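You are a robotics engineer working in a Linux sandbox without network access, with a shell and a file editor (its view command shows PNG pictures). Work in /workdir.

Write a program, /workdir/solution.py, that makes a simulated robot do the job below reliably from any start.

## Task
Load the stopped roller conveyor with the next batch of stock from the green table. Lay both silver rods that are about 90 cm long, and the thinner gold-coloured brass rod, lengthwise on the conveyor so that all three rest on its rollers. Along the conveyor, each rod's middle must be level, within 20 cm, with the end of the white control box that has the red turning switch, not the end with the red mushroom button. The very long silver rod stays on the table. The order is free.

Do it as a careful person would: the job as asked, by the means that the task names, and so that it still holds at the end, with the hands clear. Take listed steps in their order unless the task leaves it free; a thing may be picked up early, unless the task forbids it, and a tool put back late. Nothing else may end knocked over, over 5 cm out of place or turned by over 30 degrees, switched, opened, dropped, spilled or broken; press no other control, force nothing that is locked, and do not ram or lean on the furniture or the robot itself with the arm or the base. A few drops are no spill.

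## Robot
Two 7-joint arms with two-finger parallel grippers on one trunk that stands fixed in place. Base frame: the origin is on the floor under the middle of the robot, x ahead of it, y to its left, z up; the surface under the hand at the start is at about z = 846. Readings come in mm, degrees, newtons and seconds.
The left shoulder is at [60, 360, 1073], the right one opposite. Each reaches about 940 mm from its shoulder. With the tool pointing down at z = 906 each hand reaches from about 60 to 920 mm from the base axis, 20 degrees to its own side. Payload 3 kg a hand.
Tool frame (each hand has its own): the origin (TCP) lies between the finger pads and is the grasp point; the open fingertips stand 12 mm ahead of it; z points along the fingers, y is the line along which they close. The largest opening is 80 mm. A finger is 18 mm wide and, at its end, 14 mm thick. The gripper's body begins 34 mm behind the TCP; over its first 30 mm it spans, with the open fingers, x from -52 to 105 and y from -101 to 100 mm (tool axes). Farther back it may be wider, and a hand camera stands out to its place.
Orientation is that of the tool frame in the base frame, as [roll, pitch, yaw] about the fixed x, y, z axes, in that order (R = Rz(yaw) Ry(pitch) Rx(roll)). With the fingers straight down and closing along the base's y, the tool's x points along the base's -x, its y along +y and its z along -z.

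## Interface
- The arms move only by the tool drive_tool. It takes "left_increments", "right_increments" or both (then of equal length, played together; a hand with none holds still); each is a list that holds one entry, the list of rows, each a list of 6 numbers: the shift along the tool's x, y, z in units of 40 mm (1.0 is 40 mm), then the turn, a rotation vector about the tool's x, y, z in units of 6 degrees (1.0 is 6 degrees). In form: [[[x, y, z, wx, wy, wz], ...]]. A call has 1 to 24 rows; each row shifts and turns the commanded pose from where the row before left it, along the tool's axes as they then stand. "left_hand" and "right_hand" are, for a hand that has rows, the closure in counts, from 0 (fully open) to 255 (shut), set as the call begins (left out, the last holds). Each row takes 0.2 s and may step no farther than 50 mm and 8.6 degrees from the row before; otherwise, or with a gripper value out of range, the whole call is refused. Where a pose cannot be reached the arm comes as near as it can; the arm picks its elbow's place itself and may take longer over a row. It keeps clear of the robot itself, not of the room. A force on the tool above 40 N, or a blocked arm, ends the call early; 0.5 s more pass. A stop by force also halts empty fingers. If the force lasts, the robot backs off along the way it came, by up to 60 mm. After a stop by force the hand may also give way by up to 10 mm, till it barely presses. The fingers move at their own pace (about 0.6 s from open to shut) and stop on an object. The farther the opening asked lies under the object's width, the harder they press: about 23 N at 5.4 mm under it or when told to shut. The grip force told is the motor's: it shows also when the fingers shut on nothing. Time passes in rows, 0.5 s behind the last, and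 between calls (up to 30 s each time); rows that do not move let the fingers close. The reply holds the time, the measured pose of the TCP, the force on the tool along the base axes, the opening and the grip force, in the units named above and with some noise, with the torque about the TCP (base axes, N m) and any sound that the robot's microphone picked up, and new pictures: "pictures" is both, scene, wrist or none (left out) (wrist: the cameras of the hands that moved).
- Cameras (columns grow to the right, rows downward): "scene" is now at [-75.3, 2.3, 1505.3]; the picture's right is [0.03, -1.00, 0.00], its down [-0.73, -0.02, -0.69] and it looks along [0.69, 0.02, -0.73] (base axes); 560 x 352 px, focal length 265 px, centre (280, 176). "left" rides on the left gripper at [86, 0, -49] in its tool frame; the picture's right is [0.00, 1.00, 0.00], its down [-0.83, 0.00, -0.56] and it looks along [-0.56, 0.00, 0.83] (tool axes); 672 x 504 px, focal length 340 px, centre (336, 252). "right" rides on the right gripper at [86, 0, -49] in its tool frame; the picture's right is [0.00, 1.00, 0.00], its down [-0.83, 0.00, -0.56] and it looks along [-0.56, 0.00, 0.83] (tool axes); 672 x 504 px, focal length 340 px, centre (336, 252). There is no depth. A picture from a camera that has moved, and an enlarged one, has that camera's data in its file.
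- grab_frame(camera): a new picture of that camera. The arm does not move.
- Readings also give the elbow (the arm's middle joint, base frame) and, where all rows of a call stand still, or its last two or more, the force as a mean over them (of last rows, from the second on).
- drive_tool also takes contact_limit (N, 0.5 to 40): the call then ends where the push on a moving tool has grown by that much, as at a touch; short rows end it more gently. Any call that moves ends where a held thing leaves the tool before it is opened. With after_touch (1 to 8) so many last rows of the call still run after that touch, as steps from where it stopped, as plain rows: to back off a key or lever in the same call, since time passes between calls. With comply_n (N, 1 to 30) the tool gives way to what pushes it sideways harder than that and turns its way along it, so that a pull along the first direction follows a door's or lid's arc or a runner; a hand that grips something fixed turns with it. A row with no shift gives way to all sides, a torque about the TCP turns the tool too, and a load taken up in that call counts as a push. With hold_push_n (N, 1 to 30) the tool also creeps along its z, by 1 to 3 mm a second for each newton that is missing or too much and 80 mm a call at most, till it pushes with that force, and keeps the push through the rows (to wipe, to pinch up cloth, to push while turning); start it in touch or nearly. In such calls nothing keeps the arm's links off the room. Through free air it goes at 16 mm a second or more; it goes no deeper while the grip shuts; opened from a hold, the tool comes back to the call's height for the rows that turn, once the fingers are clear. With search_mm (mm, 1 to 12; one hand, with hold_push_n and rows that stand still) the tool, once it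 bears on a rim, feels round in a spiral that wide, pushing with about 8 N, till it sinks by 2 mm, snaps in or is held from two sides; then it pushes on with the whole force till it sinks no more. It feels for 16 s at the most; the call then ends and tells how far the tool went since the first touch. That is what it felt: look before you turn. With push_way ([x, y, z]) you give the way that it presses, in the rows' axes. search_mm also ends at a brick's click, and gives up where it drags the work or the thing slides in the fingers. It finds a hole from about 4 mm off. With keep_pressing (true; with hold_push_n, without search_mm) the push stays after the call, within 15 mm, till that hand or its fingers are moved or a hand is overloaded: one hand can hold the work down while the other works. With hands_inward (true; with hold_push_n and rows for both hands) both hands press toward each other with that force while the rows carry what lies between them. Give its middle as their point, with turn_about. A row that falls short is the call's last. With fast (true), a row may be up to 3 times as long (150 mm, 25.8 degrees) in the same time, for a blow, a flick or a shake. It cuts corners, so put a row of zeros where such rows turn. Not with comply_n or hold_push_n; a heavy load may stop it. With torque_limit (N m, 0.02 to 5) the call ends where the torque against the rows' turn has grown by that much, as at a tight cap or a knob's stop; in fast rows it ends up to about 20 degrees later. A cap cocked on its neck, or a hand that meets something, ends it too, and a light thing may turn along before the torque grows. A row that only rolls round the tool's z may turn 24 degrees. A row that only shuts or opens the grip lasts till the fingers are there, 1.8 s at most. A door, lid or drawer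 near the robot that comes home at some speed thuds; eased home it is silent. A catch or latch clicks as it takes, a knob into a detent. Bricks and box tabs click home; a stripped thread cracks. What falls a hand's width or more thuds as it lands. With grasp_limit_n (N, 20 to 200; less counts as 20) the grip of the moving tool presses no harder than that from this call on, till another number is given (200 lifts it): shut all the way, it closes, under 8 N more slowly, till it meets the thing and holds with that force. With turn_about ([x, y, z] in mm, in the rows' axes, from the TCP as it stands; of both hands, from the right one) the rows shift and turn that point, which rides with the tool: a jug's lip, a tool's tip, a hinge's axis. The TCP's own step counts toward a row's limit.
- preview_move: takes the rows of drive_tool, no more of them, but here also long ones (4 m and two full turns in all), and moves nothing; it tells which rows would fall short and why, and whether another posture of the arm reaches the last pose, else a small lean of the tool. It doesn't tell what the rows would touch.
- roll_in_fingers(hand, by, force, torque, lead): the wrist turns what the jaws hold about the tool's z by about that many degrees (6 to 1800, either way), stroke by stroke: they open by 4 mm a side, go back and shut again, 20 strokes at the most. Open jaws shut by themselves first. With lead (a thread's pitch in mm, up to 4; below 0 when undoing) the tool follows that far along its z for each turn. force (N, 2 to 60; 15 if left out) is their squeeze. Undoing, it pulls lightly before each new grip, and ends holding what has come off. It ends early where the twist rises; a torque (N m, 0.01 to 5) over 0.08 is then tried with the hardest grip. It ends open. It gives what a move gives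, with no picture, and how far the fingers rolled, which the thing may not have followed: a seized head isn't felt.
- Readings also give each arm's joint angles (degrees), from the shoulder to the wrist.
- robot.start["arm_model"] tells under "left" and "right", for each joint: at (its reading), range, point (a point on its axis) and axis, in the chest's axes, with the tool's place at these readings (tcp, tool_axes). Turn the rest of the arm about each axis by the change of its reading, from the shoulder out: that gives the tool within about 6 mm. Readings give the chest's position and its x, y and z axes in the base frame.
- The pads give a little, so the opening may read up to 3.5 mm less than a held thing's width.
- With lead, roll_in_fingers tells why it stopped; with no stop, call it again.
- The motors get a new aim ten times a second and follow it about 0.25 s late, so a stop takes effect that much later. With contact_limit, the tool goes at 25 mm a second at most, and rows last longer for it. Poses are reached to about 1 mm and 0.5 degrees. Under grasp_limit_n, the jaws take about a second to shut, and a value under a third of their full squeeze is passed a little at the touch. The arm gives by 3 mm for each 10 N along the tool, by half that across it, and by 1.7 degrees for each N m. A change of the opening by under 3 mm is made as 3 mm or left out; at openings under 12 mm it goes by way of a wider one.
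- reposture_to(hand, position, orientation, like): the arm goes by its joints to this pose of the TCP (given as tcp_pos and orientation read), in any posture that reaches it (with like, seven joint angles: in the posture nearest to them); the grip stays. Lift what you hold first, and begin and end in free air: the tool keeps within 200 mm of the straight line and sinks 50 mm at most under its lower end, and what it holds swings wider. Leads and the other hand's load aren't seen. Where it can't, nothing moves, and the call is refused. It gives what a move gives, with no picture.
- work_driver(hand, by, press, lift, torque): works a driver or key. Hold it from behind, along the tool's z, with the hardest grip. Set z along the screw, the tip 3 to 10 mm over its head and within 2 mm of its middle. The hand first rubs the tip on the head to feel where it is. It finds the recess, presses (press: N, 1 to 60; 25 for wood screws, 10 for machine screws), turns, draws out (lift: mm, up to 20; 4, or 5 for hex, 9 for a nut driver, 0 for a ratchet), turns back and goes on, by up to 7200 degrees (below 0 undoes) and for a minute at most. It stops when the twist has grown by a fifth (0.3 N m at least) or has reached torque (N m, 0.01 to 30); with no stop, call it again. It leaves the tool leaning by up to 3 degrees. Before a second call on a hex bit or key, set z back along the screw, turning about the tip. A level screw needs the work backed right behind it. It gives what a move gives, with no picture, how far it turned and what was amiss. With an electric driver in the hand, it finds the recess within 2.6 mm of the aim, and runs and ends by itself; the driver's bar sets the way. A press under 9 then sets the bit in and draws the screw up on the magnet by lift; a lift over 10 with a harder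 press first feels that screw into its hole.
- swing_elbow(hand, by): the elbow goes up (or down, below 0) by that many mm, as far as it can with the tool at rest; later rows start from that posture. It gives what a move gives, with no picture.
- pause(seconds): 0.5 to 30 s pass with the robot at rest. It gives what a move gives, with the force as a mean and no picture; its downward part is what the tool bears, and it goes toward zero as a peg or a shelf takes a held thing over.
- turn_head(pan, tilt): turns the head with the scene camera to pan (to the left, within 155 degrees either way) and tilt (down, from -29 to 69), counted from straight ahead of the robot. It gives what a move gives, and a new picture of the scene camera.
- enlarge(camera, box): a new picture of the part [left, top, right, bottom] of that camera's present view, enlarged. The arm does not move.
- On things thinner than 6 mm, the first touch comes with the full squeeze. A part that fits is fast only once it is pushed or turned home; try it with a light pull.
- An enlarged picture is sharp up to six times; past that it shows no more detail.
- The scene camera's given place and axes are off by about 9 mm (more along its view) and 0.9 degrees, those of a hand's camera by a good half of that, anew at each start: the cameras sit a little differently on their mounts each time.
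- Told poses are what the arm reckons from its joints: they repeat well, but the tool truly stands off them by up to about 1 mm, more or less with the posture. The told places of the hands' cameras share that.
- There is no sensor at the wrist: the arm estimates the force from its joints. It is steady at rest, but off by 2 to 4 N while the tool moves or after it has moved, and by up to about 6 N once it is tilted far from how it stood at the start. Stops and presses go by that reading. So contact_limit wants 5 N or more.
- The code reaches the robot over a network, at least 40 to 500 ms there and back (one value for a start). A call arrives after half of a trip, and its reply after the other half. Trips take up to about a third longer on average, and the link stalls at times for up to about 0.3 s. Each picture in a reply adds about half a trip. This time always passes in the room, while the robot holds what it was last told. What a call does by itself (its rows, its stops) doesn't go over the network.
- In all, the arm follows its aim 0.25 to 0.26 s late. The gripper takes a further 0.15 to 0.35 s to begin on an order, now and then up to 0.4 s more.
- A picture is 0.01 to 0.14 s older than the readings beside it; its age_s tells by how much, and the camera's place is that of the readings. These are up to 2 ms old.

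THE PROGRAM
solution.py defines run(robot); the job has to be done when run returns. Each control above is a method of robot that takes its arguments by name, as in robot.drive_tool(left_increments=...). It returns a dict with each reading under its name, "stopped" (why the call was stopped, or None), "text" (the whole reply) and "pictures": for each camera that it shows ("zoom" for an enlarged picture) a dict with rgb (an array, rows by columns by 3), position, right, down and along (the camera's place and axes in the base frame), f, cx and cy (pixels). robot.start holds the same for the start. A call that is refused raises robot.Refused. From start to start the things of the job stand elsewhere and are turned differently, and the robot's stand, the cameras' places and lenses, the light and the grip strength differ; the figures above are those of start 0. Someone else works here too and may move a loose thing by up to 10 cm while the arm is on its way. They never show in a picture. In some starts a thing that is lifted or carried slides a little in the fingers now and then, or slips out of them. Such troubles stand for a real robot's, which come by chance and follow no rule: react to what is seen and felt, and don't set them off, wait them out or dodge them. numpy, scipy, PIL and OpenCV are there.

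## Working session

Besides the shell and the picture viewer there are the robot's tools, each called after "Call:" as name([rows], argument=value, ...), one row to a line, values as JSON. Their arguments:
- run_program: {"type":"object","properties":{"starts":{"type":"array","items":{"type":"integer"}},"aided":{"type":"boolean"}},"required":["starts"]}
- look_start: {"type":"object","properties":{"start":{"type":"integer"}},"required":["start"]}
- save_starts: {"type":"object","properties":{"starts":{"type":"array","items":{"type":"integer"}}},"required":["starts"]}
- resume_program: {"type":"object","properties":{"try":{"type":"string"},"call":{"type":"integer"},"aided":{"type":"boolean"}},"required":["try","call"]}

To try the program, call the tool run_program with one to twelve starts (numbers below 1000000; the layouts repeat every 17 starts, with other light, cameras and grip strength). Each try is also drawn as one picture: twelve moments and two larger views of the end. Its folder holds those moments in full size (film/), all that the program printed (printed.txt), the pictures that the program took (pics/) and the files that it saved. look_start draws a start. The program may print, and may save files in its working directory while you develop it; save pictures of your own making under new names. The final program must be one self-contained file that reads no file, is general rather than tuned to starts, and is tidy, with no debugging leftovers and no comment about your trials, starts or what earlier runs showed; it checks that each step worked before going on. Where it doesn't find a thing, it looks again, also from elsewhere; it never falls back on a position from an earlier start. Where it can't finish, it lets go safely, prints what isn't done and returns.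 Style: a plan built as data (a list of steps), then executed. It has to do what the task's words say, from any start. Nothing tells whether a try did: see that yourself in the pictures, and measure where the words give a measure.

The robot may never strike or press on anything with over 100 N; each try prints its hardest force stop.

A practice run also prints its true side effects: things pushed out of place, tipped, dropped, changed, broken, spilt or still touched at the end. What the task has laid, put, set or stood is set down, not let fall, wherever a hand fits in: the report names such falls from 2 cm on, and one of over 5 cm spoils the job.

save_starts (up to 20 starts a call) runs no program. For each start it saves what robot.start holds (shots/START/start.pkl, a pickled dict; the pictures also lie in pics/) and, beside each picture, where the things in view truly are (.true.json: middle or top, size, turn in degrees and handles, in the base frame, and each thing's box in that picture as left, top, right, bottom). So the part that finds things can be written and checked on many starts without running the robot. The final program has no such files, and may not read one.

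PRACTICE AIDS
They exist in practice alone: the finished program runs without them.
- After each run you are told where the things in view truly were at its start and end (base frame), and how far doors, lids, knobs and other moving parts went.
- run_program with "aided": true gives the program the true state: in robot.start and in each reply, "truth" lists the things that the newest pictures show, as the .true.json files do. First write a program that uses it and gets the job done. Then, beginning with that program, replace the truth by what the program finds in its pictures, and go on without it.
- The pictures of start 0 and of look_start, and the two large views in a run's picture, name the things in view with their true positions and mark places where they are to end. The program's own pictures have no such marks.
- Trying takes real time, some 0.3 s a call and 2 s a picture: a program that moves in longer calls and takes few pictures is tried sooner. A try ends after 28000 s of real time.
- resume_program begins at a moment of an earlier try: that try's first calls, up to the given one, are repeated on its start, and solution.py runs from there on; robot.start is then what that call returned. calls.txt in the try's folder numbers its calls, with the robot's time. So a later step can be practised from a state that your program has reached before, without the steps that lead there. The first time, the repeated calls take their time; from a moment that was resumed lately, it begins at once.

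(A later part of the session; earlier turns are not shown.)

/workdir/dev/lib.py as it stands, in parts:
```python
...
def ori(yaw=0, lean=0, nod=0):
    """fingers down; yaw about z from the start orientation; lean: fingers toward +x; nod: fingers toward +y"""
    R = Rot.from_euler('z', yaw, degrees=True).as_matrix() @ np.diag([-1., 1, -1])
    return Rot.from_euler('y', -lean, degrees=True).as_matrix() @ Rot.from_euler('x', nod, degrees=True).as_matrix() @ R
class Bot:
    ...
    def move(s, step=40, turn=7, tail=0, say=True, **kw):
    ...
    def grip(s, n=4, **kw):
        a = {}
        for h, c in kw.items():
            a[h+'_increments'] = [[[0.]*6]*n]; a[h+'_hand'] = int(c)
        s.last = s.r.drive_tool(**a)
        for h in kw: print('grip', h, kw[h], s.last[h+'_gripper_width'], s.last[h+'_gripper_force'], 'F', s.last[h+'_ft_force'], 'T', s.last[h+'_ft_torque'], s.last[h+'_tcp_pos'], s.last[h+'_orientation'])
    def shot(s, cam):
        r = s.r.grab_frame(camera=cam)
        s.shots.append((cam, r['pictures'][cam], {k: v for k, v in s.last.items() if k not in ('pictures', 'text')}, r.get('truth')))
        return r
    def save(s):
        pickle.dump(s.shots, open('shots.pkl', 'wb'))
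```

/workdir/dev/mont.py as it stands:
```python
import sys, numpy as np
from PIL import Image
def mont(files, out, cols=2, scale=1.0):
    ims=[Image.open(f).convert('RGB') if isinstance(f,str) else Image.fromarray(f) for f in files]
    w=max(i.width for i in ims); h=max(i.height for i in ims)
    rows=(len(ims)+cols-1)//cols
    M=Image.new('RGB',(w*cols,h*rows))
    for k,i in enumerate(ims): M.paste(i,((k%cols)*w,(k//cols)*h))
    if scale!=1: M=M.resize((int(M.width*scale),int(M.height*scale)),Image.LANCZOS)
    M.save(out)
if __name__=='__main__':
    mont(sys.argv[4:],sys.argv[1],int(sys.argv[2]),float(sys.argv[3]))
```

```bash
cd /workdir; cat runs/004_start0/printed.txt | cut -c1-260 | head -26; ls runs/004_start0/pics/*.png; python3 dev/mont.py pics/a.png 3 0.85 $(ls runs/004_start0/pics/0[1-9]*_right.png) $(ls runs/004_start0/pics/0[1-9]*_left.png | head -3)
```

```text
probe 350 -484 [ 349.5 -484.4  857.1] [-0.6, -0.2, -0.6] stopped in row 17 (right hand): the force on the tool changed by as much as was asked; the commanded pose now lies on the row's line, as far along as the tool got
probe 370 -484 [ 370.  -484.2  888.1] [0.7, -0.8, 1.0] stopped in row 7 (right hand): the force on the tool changed by as much as was asked; the commanded pose now lies on the row's line, as far along as the tool got
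probe 400 -484 [ 400.1 -484.3  862.1] [-1.9, -1.1, -0.6] stopped in row 15 (right hand): the force on the tool changed by as much as was asked; the commanded pose now lies on the row's line, as far along as the tool got
probe 475 -484 [ 475.2 -484.5  862.1] [-2.7, -0.4, 2.6] stopped in row 15 (right hand): the force on the tool passed its limit at 40 N (the readings are from after the stop); the commanded pose is now the measured one
probe 475 -385 [ 475.1 -385.1  830.6] [0.6, -1.1, 0.7] None
probe 560 -484 [ 558.9 -483.9  862.1] [-2.0, -0.3, 1.0] stopped in row 15 (right hand): the force on the tool passed its limit at 40 N (the readings are from after the stop); the commanded pose is now the measured one
probe 585 -484 [ 585.4 -483.4  888.1] [-1.7, 0.1, 0.7] stopped in row 6 (right hand): the force on the tool changed by as much as was asked; the commanded pose now lies on the row's line, as far along as the tool got
probe 610 -760 [ 610.9 -760.3  862. ] [-1.5, -0.4, 1.2] stopped in row 15 (right hand): the force on the tool changed by as much as was asked; the commanded pose now lies on the row's line, as far along as the tool got
probe 720 -484 [ 718.8 -483.   861.9] [-0.6, -0.6, 1.3] stopped in row 16 (right hand): the force on the tool changed by as much as was asked; the commanded pose now lies on the row's line, as far along as the tool got
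t 87.5 right to [ 641 -348  960] err [-0.4 -0.3  0.3] [-0.21 -0.29  0.2 ] F [-1.8, 0.3, 0.0] T [-0.21, -0.25, 0.06] w 39.1 0.1 q [7.6, 13.0, -6.6, 119.1, 1.7, 47.7, -87.2] None
grip right 255 25.1 22.7 F [-1.4, -0.4, 1.1] T [0.2, 0.01, 0.11] [639.0, -337.9, 866.0] [179.8, -0.2, -93.4]
t 98.0 right to [ 638.92 -338.    890.  ] err [ 0.78 -0.1   0.5 ] [ 0.19 -0.11  0.2 ] F [-0.3, 0.1, -7.2] T [0.01, -0.03, -0.09] w 25.1 22.9 q [7.2, 19.9, -5.1, 120.9, 3.0, 39.2, -87.1] None
[{'name': 'brass rod', 'centre': [642.0, -298.0, 884.0], 'size': [25.0, 800.0, 25.0], 'yaw': 177.0, 'tilt': 3, 'foot_top_z': [850.0, 919.0]}]
grip right 130 38.8 0.1 F [-0.9, 0.2, 1.4] T [-0.24, -0.14, 0.11] [638.6, -338.1, 865.1] [-180.0, 0.0, -92.9]
grip right 255 25.1 23.2 F [-0.9, 0.7, 1.3] T [0.07, 0.05, 0.11] [637.8, -358.3, 866.4] [179.9, 0.0, -92.9]
t 114.4 right to [ 637.88 -358.    890.  ] err [ 0.02 -0.4  -0.1 ] [-0.29  0.12  0.2 ] F [-0.9, 0.7, -7.0] T [-0.31, -0.01, -0.01] w 25.1 22.5 q [5.2, 19.7, -5.0, 121.2, 2.1, 39.2, -88.4] None
[{'name': 'brass rod', 'centre': [641.0, -298.0, 883.0], 'size': [25.0, 800.0, 25.0], 'yaw': 177.0, 'tilt': 3, 'foot_top_z': [850.0, 916.0]}]
grip right 130 38.8 0.1 F [-2.0, 0.3, 1.0] T [-0.1, -0.24, 0.07] [637.6, -358.1, 866.3] [-179.6, 0.4, -93.2]
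grip right 255 25.1 22.8 F [-0.7, -2.0, -0.3] T [0.22, -0.01, 0.05] [636.2, -388.1, 866.4] [-179.8, 0.3, -93.2]
t 130.6 right to [ 636.32 -388.    890.  ] err [-0.12  0.7   0.  ] [-0.2   0.01  0.4 ] F [-0.9, 0.4, -6.4] T [-0.41, -0.12, -0.15] w 25.1 22.9 q [4.6, 19.6, -7.3, 121.6, 3.5, 39.0, -92.5] None
[{'name': 'brass rod', 'centre': [641.0, -297.0, 882.0], 'size': [25.0, 800.0, 25.0], 'yaw': 177.0, 'tilt': 3, 'foot_top_z': [850.0, 914.0]}]
grip right 130 38.8 0.2 F [-0.4, -0.7, 0.1] T [-0.07, 0.04, 0.07] [636.1, -387.9, 866.4] [179.9, 0.1, -92.9]
t 143.5 left to [ 800  204 1000] err [-0.5  0.3 -0.7] [0.1 0.1 0.1] F [0.4, 0.4, 0.1] T [0.17, 0.14, -0.04] w 51.7 0.0 q [17.7, 43.7, -9.1, 64.4, 6.5, 72.4, -80.9] None
t 145.9 left to [800 204 910] err [ 0.6 -0.1  0.5] [0.1 0.1 0.1] F [0.5, 1.0, -0.1] T [-0.05, 0.11, -0.07] w 51.7 0.1 q [18.5, 48.6, -9.9, 69.3, 8.2, 62.9, -81.8] None
t 149.2 left to [800 204 872] err [0.2 0.2 0.3] [0.1 0.1 0.1] F [0.8, 0.8, 1.6] T [0.04, 0.13, 0.0] w 51.7 0.0 q [18.2, 51.5, -9.3, 70.0, 8.3, 59.2, -81.9] None
grip left 255 39.9 23.4 F [0.5, -0.7, 0.8] T [0.21, 0.02, -0.04] [800.0, 204.3, 872.3] [179.6, 0.3, 89.7]
runs/004_start0/pics/000_left.png
runs/004_start0/pics/000_right.png
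runs/004_start0/pics/000_scene.png
runs/004_start0/pics/041_right.png
runs/004_start0/pics/043_right.png
runs/004_start0/pics/045_right.png
runs/004_start0/pics/048_right.png
runs/004_start0/pics/050_right.png
runs/004_start0/pics/052_right.png
runs/004_start0/pics/060_scene.png
runs/004_start0/pics/070_scene.png
runs/004_start0/pics/080_scene.png
runs/004_start0/pics/087_left.png
runs/004_start0/pics/089_left.png
runs/004_start0/pics/092_left.png
runs/004_start0/pics/093_scene.png
runs/004_start0/pics/096_left.png
runs/004_start0/pics/097_scene.png
```

View /workdir/pics/a.png

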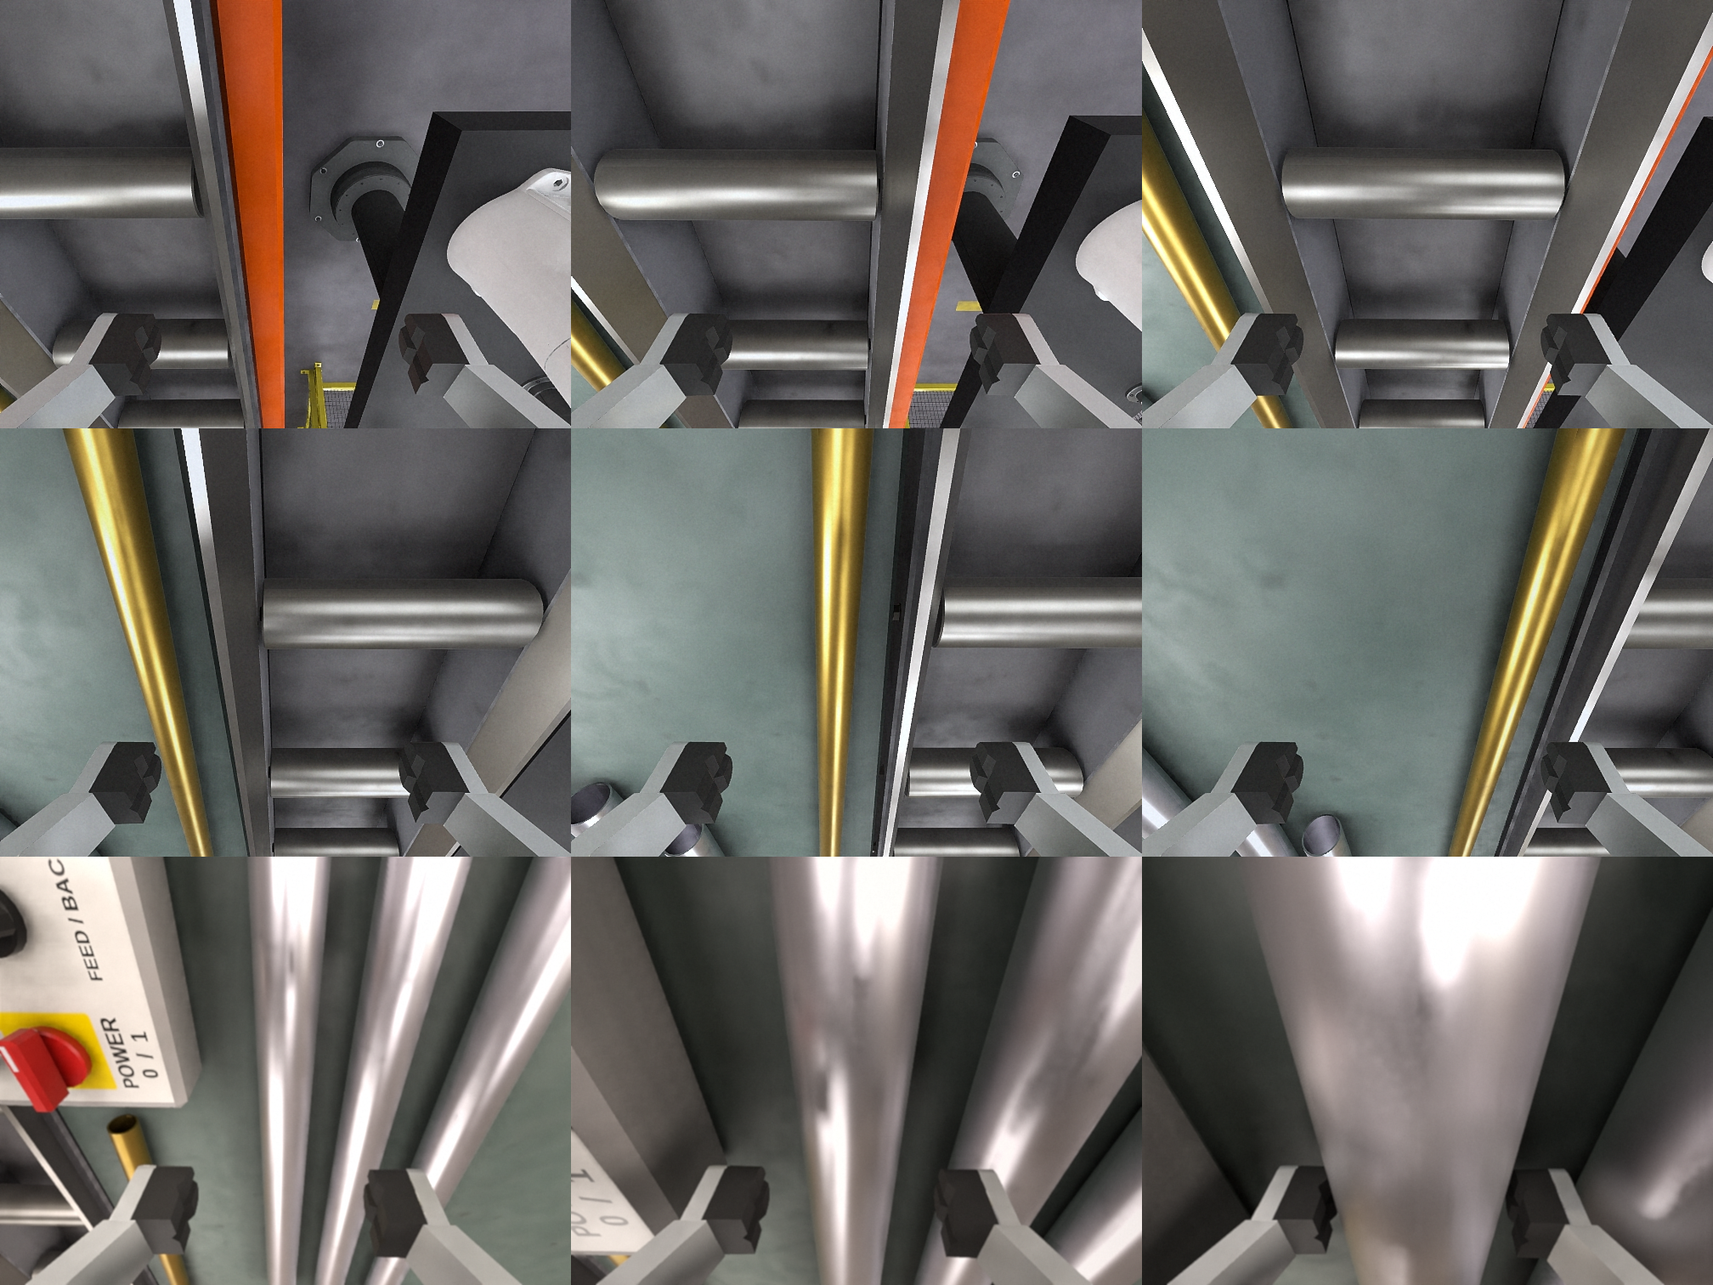

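```bash
cd /workdir; cat > dev/xs.py <<'EOF'
import pickle, numpy as np, cv2
from PIL import Image, ImageDraw
S=pickle.load(open('runs/004_start0/shots.pkl','rb'))[:6]
def proj(p,P):
    d=P-p['position']; z=d@p['along']
    return p['cx']+p['f']*(d@p['right'])/z, p['cy']+p['f']*(d@p['down'])/z
xs=np.arange(310,650,.25); ys=np.arange(-590,-530,2.)
rows=[]
for z in (876,850):
  for c,p,l,t in S:
    X,Y=np.meshgrid(xs,ys); u,v=proj(p,np.stack([X,Y,X*0+z],-1))
    im=cv2.remap(p['rgb'],u.astype('f4'),v.astype('f4'),cv2.INTER_LINEAR)
    rows.append(np.clip((im/255.)**.6*255,0,255).astype('u1').repeat(2,0)); rows.append(np.zeros((3,len(xs),3),'u1'))
  rows.append(np.zeros((30,len(xs),3),'u1'))
im=Image.fromarray(np.vstack(rows)); d=ImageDraw.Draw(im)
for x in range(-160,170,10):
    u=(475+x-310)*4
    for y0 in (378,786): d.line([u,y0,u,y0+8],fill='white'); d.text((u-10,y0+10),str(x))
im.save('pics/a.png')
EOF
python3 dev/xs.py
```

```text
(no output)
```

View /workdir/pics/a.png

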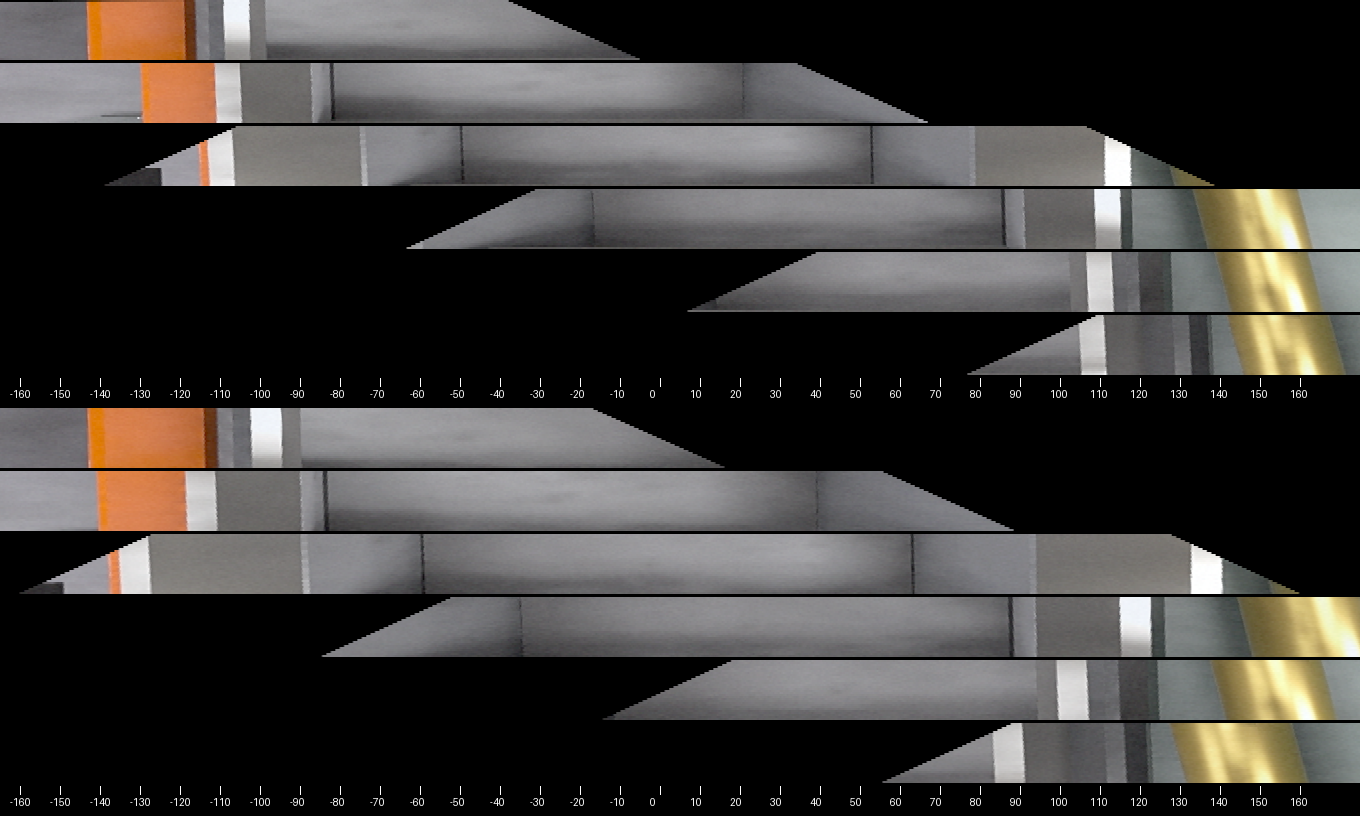

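```bash
cd /workdir; cat > dev/e3.py <<'EOF'
SH = {'left': np.array([60, 360, 1073.]), 'right': np.array([60, -360, 1073.])}
YAW = {'left': -90, 'right': 90}
def stretch(h, p, R):
    z = R[:, 2]; a = np.array(p)-207*z-SH[h]
    r = a-(a@z)*z
    return np.hypot(np.linalg.norm(r)-88, a@z)
def cnt(w): return int(round(255*(1-w/80.2)))
def run(robot):
    b = Bot(robot)
    def truth(cam='scene'):
        r = b.shot(cam)
        for t in r['truth']:
            if 'rod' in t['name']: print('    T', t['name'], t['centre'], t['yaw'], t['tilt'])
        return r['truth']
    park = dict(left=([450, 480, 1200], ori(-90)), right=([450, -480, 1200], ori(90)))
    b.move(**park, say=False)
    b.last = robot.turn_head(pan=-5, tilt=42)
    T = truth()
    cx = [t for t in T if t['name'] == 'roller conveyor'][0]['top'][0]
    goal = [t for t in T if t['name'] == 'red power switch'][0]['centre'][1]-45
    def rods(T, name): return sorted([t for t in T if t['name'] == name and t['centre'][0] > cx+100], key=lambda t: t['centre'][0])
    for name, lane, r in (('brass rod', 0, 12.5), ('short silver rod', -56, 20), ('short silver rod', 56, 20)):
        for attempt in range(3):
            rs = rods(truth(), name)
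            if not rs: break
            t = rs[0]
            c = np.array(t['centre'], float); yaw = (t['yaw']+90) % 180-90
            d = np.array([-np.sin(np.radians(yaw)), np.cos(np.radians(yaw)), 0])
            grips = {'right': 0} if r < 15 else {'left': goal+210-c[1], 'right': -340}
            if r > 15: grips['left'] = np.clip(grips['left'], 100, 400)
            lean = {}
            for h, s in grips.items():
                for l in ([-5, 0] if (h == 'left' and c[0] < cx+340) else [0])+[3, 6, 9, 12, 15]:
                    lean[h] = l
                    if stretch(h, c+s*d+[0, 0, 3], ori(YAW[h]+yaw, l)) < 712: break
            print('ROD', name, c, yaw, grips, lean)
            def at(c, yaw, extra=0):
                d = np.array([-np.sin(np.radians(yaw)), np.cos(np.radians(yaw)), 0])
                return {h: (c+s*d+[0, 0, 3], ori(YAW[h]+yaw, lean[h])) for h, s in grips.items()}
            up = lambda z: np.array([0, 0, z])
            b.move(**at(c+up(110), yaw), **{h+'_hand': cnt(2*r+11) for h in grips}, say=False)
            b.move(**at(c+up(50), yaw), tail=2)
            for h in grips: T2 = truth(h)
            c2 = min([np.array(t['centre'], float) for t in T2 if t['name'] == name] or [c], key=lambda q: np.linalg.norm(q-c))
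            if np.linalg.norm(c2-c) > 3:
                print('MOVED', c, c2); b.move(**park, say=False); continue
            b.move(**at(c, yaw), contact_limit=8)
            b.grip(n=6, **{h: 255 for h in grips})
            zc = 40 if r < 15 else 108
            b.move(**at(c+up(zc), yaw), step=15, tail=2)
            g = np.array([cx+lane, goal-(60 if r < 15 else 0), 850+r])
            if r > 15: g[1] = np.clip(c[1], goal-80, goal+80)
            if r < 15:
                b.move(**at(np.array([g[0], c[1], g[2]+zc]), 0), step=20)
            if not b.last['stopped']: b.move(**at(g+up(zc), 0), step=20, tail=2)
            if b.last['stopped'] or any(abs(b.last[h+'_gripper_width']-2*r) > 4 for h in grips):
                print('LOST', b.last['text']); truth()
                b.last = robot.pause(seconds=2); truth(); b.save(); return
            truth()
            b.move(**at(g+up(8), 0), step=15)
            b.move(**at(g+up(-1), 0), step=2, tail=2)
            b.grip(**{h: cnt(2*r+7) for h in grips})
            b.move(**at(g+up(120), 0), step=20)
            b.move(**park, say=False)
            break
    truth()
    b.save()
EOF
cat dev/lib.py dev/e3.py > solution.py
```

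```text
(no output)
```

Call:
run_program(starts=[0,13,5,10], aided=true)

```text
start 0: the program crashed; ended at 6 s after 3 calls; force stops 0; side effects: none; picture: runs/005_start0/film.png
truly, at the start (base frame, mm): short silver rod middle [800.0, 204.0, 870.0], turned 0.0 degrees; roller conveyor top [475.0, -150.0, 850.0], turned 0.0 degrees; short silver rod middle [865.0, 140.0, 870.0], turned 0.0 degrees; brass rod middle [641.0, -298.0, 862.0], turned 177.0 degrees; red power switch middle [670.0, 195.0, 911.0], turned to 90.0 degrees (shut 0.0, open 90.0); black direction switch middle [670.0, 265.0, 912.0], turned to 0.0 degrees (shut 0.0, open 60.0); green start button middle [670.0, 330.0, 906.0], slid to -0.0 (shut 0.0, open 5.0); conveyor roller middle [475.0, -286.0, 825.0], turned to 0.0 degrees (shut 0.0, open 360.0); conveyor roller middle [475.0, -88.0, 825.0], turned to 0.0 degrees (shut 0.0, open 360.0); black stop button middle [670.0, 395.0, 906.0], slid to -0.0 (shut 0.0, open 5.0); conveyor roller middle [475.0, 109.0, 825.0], turned to 0.0 degrees (shut 0.0, open 360.0); conveyor roller middle [475.0, 307.0, 825.0], turned to 0.0 degrees (shut 0.0, open 360.0); blue index button middle [670.0, 465.0, 906.0], slid to -0.0 (shut 0.0, open 5.0); conveyor roller middle [475.0, -484.0, 825.0], turned to 0.0 degrees (shut 0.0, open 360.0); red emergency stop middle [670.0, 535.0, 927.0], slid to 0.0 (shut 0.0, open 8.0); conveyor roller middle [475.0, 505.0, 825.0], turned to 0.0 degrees (shut 0.0, open 360.0)
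truly, at the end (base frame, mm): short silver rod middle [800.0, 204.0, 870.0], turned 0.0 degrees; roller conveyor top [475.0, -150.0, 850.0], turned 0.0 degrees; short silver rod middle [865.0, 140.0, 870.0], turned 0.0 degrees; brass rod middle [641.0, -298.0, 862.0], turned 177.0 degrees; red emergency stop middle [670.0, 535.0, 927.0], slid to 0.0 (shut 0.0, open 8.0); blue index button middle [670.0, 465.0, 906.0], slid to -0.0 (shut 0.0, open 5.0); conveyor roller middle [475.0, -484.0, 825.0], turned to 0.0 degrees (shut 0.0, open 360.0); conveyor roller middle [475.0, 505.0, 825.0], turned to 0.0 degrees (shut 0.0, open 360.0); black stop button middle [670.0, 395.0, 906.0], slid to -0.0 (shut 0.0, open 5.0); green start button middle [670.0, 330.0, 906.0], slid to -0.0 (shut 0.0, open 5.0); conveyor roller middle [475.0, 307.0, 825.0], turned to 0.0 degrees (shut 0.0, open 360.0); black direction switch middle [670.0, 265.0, 912.0], turned to 0.0 degrees (shut 0.0, open 60.0); conveyor roller middle [475.0, -286.0, 825.0], turned to 0.0 degrees (shut 0.0, open 360.0); conveyor roller middle [475.0, -682.0, 825.0], turned to 0.0 degrees (shut 0.0, open 360.0); conveyor roller middle [475.0, 702.0, 825.0], turned to 0.0 degrees (shut 0.0, open 360.0)
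truly, parts that move: red power switch turns from 0 (shut) to 90 (open) degrees: 90 at the start, 90 to 90 on the way, 90 at the end; black direction switch turns from 0 (shut) to 60 (open) degrees: 0 at the start, 0 to 0 on the way, 0 at the end; green start button slides from 0 (shut) to 5 (open) mm: -0 at the start, -0 to -0 on the way, -0 at the end; conveyor roller turns from 0 (shut) to 360 (open) degrees: 0 at the start, 0 to 0 on the way, 0 at the end; conveyor roller turns from 0 (shut) to 360 (open) degrees: 0 at the start, 0 to 0 on the way, 0 at the end; black stop button slides from 0 (shut) to 5 (open) mm: -0 at the start, -0 to -0 on the way, -0 at the end; conveyor roller turns from 0 (shut) to 360 (open) degrees: 0 at the start, 0 to 0 on the way, 0 at the end; conveyor roller turns from 0 (shut) to 360 (open) degrees: 0 at the start, 0 to 0 on the way, 0 at the end
    T short silver rod [800.0, 204.0, 870.0] 0.0 0
    T short silver rod [865.0, 140.0, 870.0] 0.0 0
    T brass rod [641.0, -298.0, 862.0] 177.0 0
Traceback (most recent call last):
  File "solution.py", line 67, in run
    goal = [t for t in T if t['name'] == 'red power switch'][0]['centre'][1]-45
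           ~~~~~~~~~~~~~~~~~~~~~~~~~~~~~~~~~~~~~~~~~~~~~~~~~^^^
IndexError: list index out of range

start 13: the program crashed; ended at 5 s after 3 calls; force stops 0; side effects: none; picture: runs/005_start13/film.png
truly, at the start (base frame, mm): short silver rod middle [780.0, 140.0, 870.0], turned 0.0 degrees; roller conveyor top [475.0, -150.0, 850.0], turned 0.0 degrees; short silver rod middle [879.0, 86.0, 870.0], turned -1.0 degrees; brass rod middle [671.0, -365.0, 862.0], turned 0.0 degrees; red power switch middle [670.0, 195.0, 911.0], turned to 90.0 degrees (shut 0.0, open 90.0); black direction switch middle [670.0, 265.0, 912.0], turned to 0.0 degrees (shut 0.0, open 60.0); conveyor roller middle [475.0, 109.0, 825.0], turned to 0.0 degrees (shut 0.0, open 360.0); conveyor roller middle [475.0, -286.0, 825.0], turned to 0.0 degrees (shut 0.0, open 360.0); green start button middle [670.0, 330.0, 906.0], slid to -0.0 (shut 0.0, open 5.0); conveyor roller middle [475.0, 307.0, 825.0], turned to 0.0 degrees (shut 0.0, open 360.0); conveyor roller middle [475.0, -88.0, 825.0], turned to 0.0 degrees (shut 0.0, open 360.0); black stop button middle [670.0, 395.0, 906.0], slid to -0.0 (shut 0.0, open 5.0); conveyor roller middle [475.0, -484.0, 825.0], turned to 0.0 degrees (shut 0.0, open 360.0); blue index button middle [670.0, 465.0, 906.0], slid to -0.0 (shut 0.0, open 5.0)
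truly, at the end (base frame, mm): short silver rod middle [780.0, 140.0, 870.0], turned 0.0 degrees; roller conveyor top [475.0, -150.0, 850.0], turned 0.0 degrees; short silver rod middle [879.0, 86.0, 870.0], turned -1.0 degrees; brass rod middle [671.0, -365.0, 862.0], turned 0.0 degrees; red emergency stop middle [670.0, 535.0, 927.0], slid to 0.0 (shut 0.0, open 8.0); blue index button middle [670.0, 465.0, 906.0], slid to -0.0 (shut 0.0, open 5.0); conveyor roller middle [475.0, -484.0, 825.0], turned to 0.0 degrees (shut 0.0, open 360.0); conveyor roller middle [475.0, 505.0, 825.0], turned to 0.0 degrees (shut 0.0, open 360.0); black stop button middle [670.0, 395.0, 906.0], slid to -0.0 (shut 0.0, open 5.0); green start button middle [670.0, 330.0, 906.0], slid to -0.0 (shut 0.0, open 5.0); conveyor roller middle [475.0, 307.0, 825.0], turned to 0.0 degrees (shut 0.0, open 360.0); black direction switch middle [670.0, 265.0, 912.0], turned to 0.0 degrees (shut 0.0, open 60.0); conveyor roller middle [475.0, -286.0, 825.0], turned to 0.0 degrees (shut 0.0, open 360.0); conveyor roller middle [475.0, -682.0, 825.0], turned to 0.0 degrees (shut 0.0, open 360.0); conveyor roller middle [475.0, 702.0, 825.0], turned to 0.0 degrees (shut 0.0, open 360.0)
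truly, parts that move: red power switch turns from 0 (shut) to 90 (open) degrees: 90 at the start, 90 to 90 on the way, 90 at the end; black direction switch turns from 0 (shut) to 60 (open) degrees: 0 at the start, 0 to 0 on the way, 0 at the end; conveyor roller turns from 0 (shut) to 360 (open) degrees: 0 at the start, 0 to 0 on the way, 0 at the end; conveyor roller turns from 0 (shut) to 360 (open) degrees: 0 at the start, 0 to 0 on the way, 0 at the end; green start button slides from 0 (shut) to 5 (open) mm: -0 at the start, -0 to -0 on the way, -0 at the end; conveyor roller turns from 0 (shut) to 360 (open) degrees: 0 at the start, 0 to 0 on the way, 0 at the end; conveyor roller turns from 0 (shut) to 360 (open) degrees: 0 at the start, 0 to 0 on the way, 0 at the end; black stop button slides from 0 (shut) to 5 (open) mm: -0 at the start, -0 to -0 on the way, -0 at the end
    T short silver rod [780.0, 140.0, 870.0] 0.0 0
    T short silver rod [879.0, 86.0, 870.0] -1.0 0
    T brass rod [671.0, -365.0, 862.0] 0.0 0
Traceback (most recent call last):
  File "solution.py", line 67, in run
    goal = [t for t in T if t['name'] == 'red power switch'][0]['centre'][1]-45
           ~~~~~~~~~~~~~~~~~~~~~~~~~~~~~~~~~~~~~~~~~~~~~~~~~^^^
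IndexError: list index out of range

start 5: the program crashed; ended at 6 s after 3 calls; force stops 0; side effects: none; picture: runs/005_start5/film.png
truly, at the start (base frame, mm): short silver rod middle [725.0, 160.0, 870.0], turned 177.0 degrees; roller conveyor top [425.0, -200.0, 850.0], turned 0.0 degrees; short silver rod middle [815.0, 90.0, 870.0], turned 0.0 degrees; brass rod middle [619.0, -367.0, 862.0], turned -179.0 degrees; red power switch middle [620.0, 145.0, 911.0], turned to 90.0 degrees (shut 0.0, open 90.0); black direction switch middle [620.0, 215.0, 912.0], turned to 0.0 degrees (shut 0.0, open 60.0); green start button middle [620.0, 280.0, 906.0], slid to -0.0 (shut 0.0, open 5.0); conveyor roller middle [425.0, -336.0, 825.0], turned to 0.0 degrees (shut 0.0, open 360.0); black stop button middle [620.0, 345.0, 906.0], slid to -0.0 (shut 0.0, open 5.0); conveyor roller middle [425.0, -138.0, 825.0], turned to 0.0 degrees (shut 0.0, open 360.0); blue index button middle [620.0, 415.0, 906.0], slid to -0.0 (shut 0.0, open 5.0); conveyor roller middle [425.0, -534.0, 825.0], turned to 0.0 degrees (shut 0.0, open 360.0); conveyor roller middle [425.0, 257.0, 825.0], turned to 0.0 degrees (shut 0.0, open 360.0); conveyor roller middle [425.0, 59.0, 825.0], turned to 0.0 degrees (shut 0.0, open 360.0); red emergency stop middle [620.0, 485.0, 927.0], slid to 0.0 (shut 0.0, open 8.0)
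truly, at the end (base frame, mm): short silver rod middle [725.0, 160.0, 870.0], turned 177.0 degrees; roller conveyor top [425.0, -200.0, 850.0], turned 0.0 degrees; short silver rod middle [815.0, 90.0, 870.0], turned 0.0 degrees; brass rod middle [619.0, -367.0, 862.0], turned -179.0 degrees; red emergency stop middle [620.0, 485.0, 927.0], slid to 0.0 (shut 0.0, open 8.0); blue index button middle [620.0, 415.0, 906.0], slid to -0.0 (shut 0.0, open 5.0); black stop button middle [620.0, 345.0, 906.0], slid to -0.0 (shut 0.0, open 5.0); conveyor roller middle [425.0, 455.0, 825.0], turned to 0.0 degrees (shut 0.0, open 360.0); conveyor roller middle [425.0, -534.0, 825.0], turned to 0.0 degrees (shut 0.0, open 360.0); green start button middle [620.0, 280.0, 906.0], slid to -0.0 (shut 0.0, open 5.0); conveyor roller middle [425.0, -336.0, 825.0], turned to 0.0 degrees (shut 0.0, open 360.0); rubber stamp middle [600.0, 680.0, 889.0], turned 90.0 degrees; conveyor roller middle [425.0, 652.0, 825.0], turned to 0.0 degrees (shut 0.0, open 360.0); black direction switch middle [620.0, 215.0, 912.0], turned to 0.0 degrees (shut 0.0, open 60.0); conveyor roller middle [425.0, 257.0, 825.0], turned to 0.0 degrees (shut 0.0, open 360.0)
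truly, parts that move: red power switch turns from 0 (shut) to 90 (open) degrees: 90 at the start, 90 to 90 on the way, 90 at the end; black direction switch turns from 0 (shut) to 60 (open) degrees: 0 at the start, 0 to 0 on the way, 0 at the end; green start button slides from 0 (shut) to 5 (open) mm: -0 at the start, -0 to -0 on the way, -0 at the end; conveyor roller turns from 0 (shut) to 360 (open) degrees: 0 at the start, 0 to 0 on the way, 0 at the end; black stop button slides from 0 (shut) to 5 (open) mm: -0 at the start, -0 to -0 on the way, -0 at the end; conveyor roller turns from 0 (shut) to 360 (open) degrees: 0 at the start, 0 to 0 on the way, 0 at the end; blue index button slides from 0 (shut) to 5 (open) mm: -0 at the start, -0 to -0 on the way, -0 at the end; conveyor roller turns from 0 (shut) to 360 (open) degrees: 0 at the start, 0 to 0 on the way, 0 at the end
    T short silver rod [725.0, 160.0, 870.0] 177.0 0
    T short silver rod [815.0, 90.0, 870.0] 0.0 0
    T brass rod [619.0, -367.0, 862.0] -179.0 0
Traceback (most recent call last):
  File "solution.py", line 67, in run
    goal = [t for t in T if t['name'] == 'red power switch'][0]['centre'][1]-45
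           ~~~~~~~~~~~~~~~~~~~~~~~~~~~~~~~~~~~~~~~~~~~~~~~~~^^^
IndexError: list index out of range

start 10: the program crashed; ended at 5 s after 3 calls; force stops 0; side effects: none; picture: runs/005_start10/film.png
truly, at the start (base frame, mm): short silver rod middle [730.0, 140.0, 870.0], turned 0.0 degrees; roller conveyor top [425.0, -150.0, 850.0], turned 0.0 degrees; short silver rod middle [815.0, 140.0, 870.0], turned 0.0 degrees; brass rod middle [570.0, -426.0, 862.0], turned 3.0 degrees; red power switch middle [620.0, 195.0, 911.0], turned to 90.0 degrees (shut 0.0, open 90.0); black direction switch middle [620.0, 265.0, 912.0], turned to 0.0 degrees (shut 0.0, open 60.0); green start button middle [620.0, 330.0, 906.0], slid to -0.0 (shut 0.0, open 5.0); black stop button middle [620.0, 395.0, 906.0], slid to -0.0 (shut 0.0, open 5.0); conveyor roller middle [425.0, -286.0, 825.0], turned to 0.0 degrees (shut 0.0, open 360.0); conveyor roller middle [425.0, -484.0, 825.0], turned to 0.0 degrees (shut 0.0, open 360.0); conveyor roller middle [425.0, 109.0, 825.0], turned to 0.0 degrees (shut 0.0, open 360.0); blue index button middle [620.0, 465.0, 906.0], slid to -0.0 (shut 0.0, open 5.0); conveyor roller middle [425.0, 307.0, 825.0], turned to 0.0 degrees (shut 0.0, open 360.0); conveyor roller middle [425.0, -88.0, 825.0], turned to 0.0 degrees (shut 0.0, open 360.0)
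truly, at the end (base frame, mm): short silver rod middle [730.0, 140.0, 870.0], turned 0.0 degrees; roller conveyor top [425.0, -150.0, 850.0], turned 0.0 degrees; short silver rod middle [815.0, 140.0, 870.0], turned 0.0 degrees; brass rod middle [570.0, -426.0, 862.0], turned 3.0 degrees; red emergency stop middle [620.0, 535.0, 927.0], slid to 0.0 (shut 0.0, open 8.0); blue index button middle [620.0, 465.0, 906.0], slid to -0.0 (shut 0.0, open 5.0); black stop button middle [620.0, 395.0, 906.0], slid to -0.0 (shut 0.0, open 5.0); green start button middle [620.0, 330.0, 906.0], slid to -0.0 (shut 0.0, open 5.0); conveyor roller middle [425.0, -484.0, 825.0], turned to 0.0 degrees (shut 0.0, open 360.0); conveyor roller middle [425.0, 505.0, 825.0], turned to 0.0 degrees (shut 0.0, open 360.0); black direction switch middle [620.0, 265.0, 912.0], turned to 0.0 degrees (shut 0.0, open 60.0); conveyor roller middle [425.0, 307.0, 825.0], turned to 0.0 degrees (shut 0.0, open 360.0); conveyor roller middle [425.0, -286.0, 825.0], turned to 0.0 degrees (shut 0.0, open 360.0); conveyor roller middle [425.0, -682.0, 825.0], turned to 0.0 degrees (shut 0.0, open 360.0); rubber stamp middle [600.0, 730.0, 889.0], turned 90.0 degrees; conveyor roller middle [425.0, 702.0, 825.0], turned to 0.0 degrees (shut 0.0, open 360.0)
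truly, parts that move: red power switch turns from 0 (shut) to 90 (open) degrees: 90 at the start, 90 to 90 on the way, 90 at the end; black direction switch turns from 0 (shut) to 60 (open) degrees: 0 at the start, 0 to 0 on the way, 0 at the end; green start button slides from 0 (shut) to 5 (open) mm: -0 at the start, -0 to -0 on the way, -0 at the end; black stop button slides from 0 (shut) to 5 (open) mm: -0 at the start, -0 to -0 on the way, -0 at the end; conveyor roller turns from 0 (shut) to 360 (open) degrees: 0 at the start, 0 to 0 on the way, 0 at the end; conveyor roller turns from 0 (shut) to 360 (open) degrees: 0 at the start, 0 to 0 on the way, 0 at the end; conveyor roller turns from 0 (shut) to 360 (open) degrees: 0 at the start, 0 to 0 on the way, 0 at the end; blue index button slides from 0 (shut) to 5 (open) mm: -0 at the start, -0 to -0 on the way, -0 at the end
    T short silver rod [730.0, 140.0, 870.0] 0.0 0
    T short silver rod [815.0, 140.0, 870.0] 0.0 0
    T brass rod [570.0, -426.0, 862.0] 3.0 0
Traceback (most recent call last):
  File "solution.py", line 67, in run
    goal = [t for t in T if t['name'] == 'red power switch'][0]['centre'][1]-45
           ~~~~~~~~~~~~~~~~~~~~~~~~~~~~~~~~~~~~~~~~~~~~~~~~~^^^
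IndexError: list index out of range
```

```bash
cd /workdir; sed -i "s/\[t for t in T if t\['name'\] == 'red power switch'\]\[0\]\['centre'\]\[1\]-45/[t for t in T if t['name'] == 'black direction switch'][0]['centre'][1]-115/" dev/e3.py
cat >> dev/lib.py <<'EOF'
_log = open('log.txt', 'w', buffering=1); _p = print
def print(*a): _p(*a, file=_log)
EOF
cat dev/lib.py dev/e3.py > solution.py
```

```text
(no output)
```

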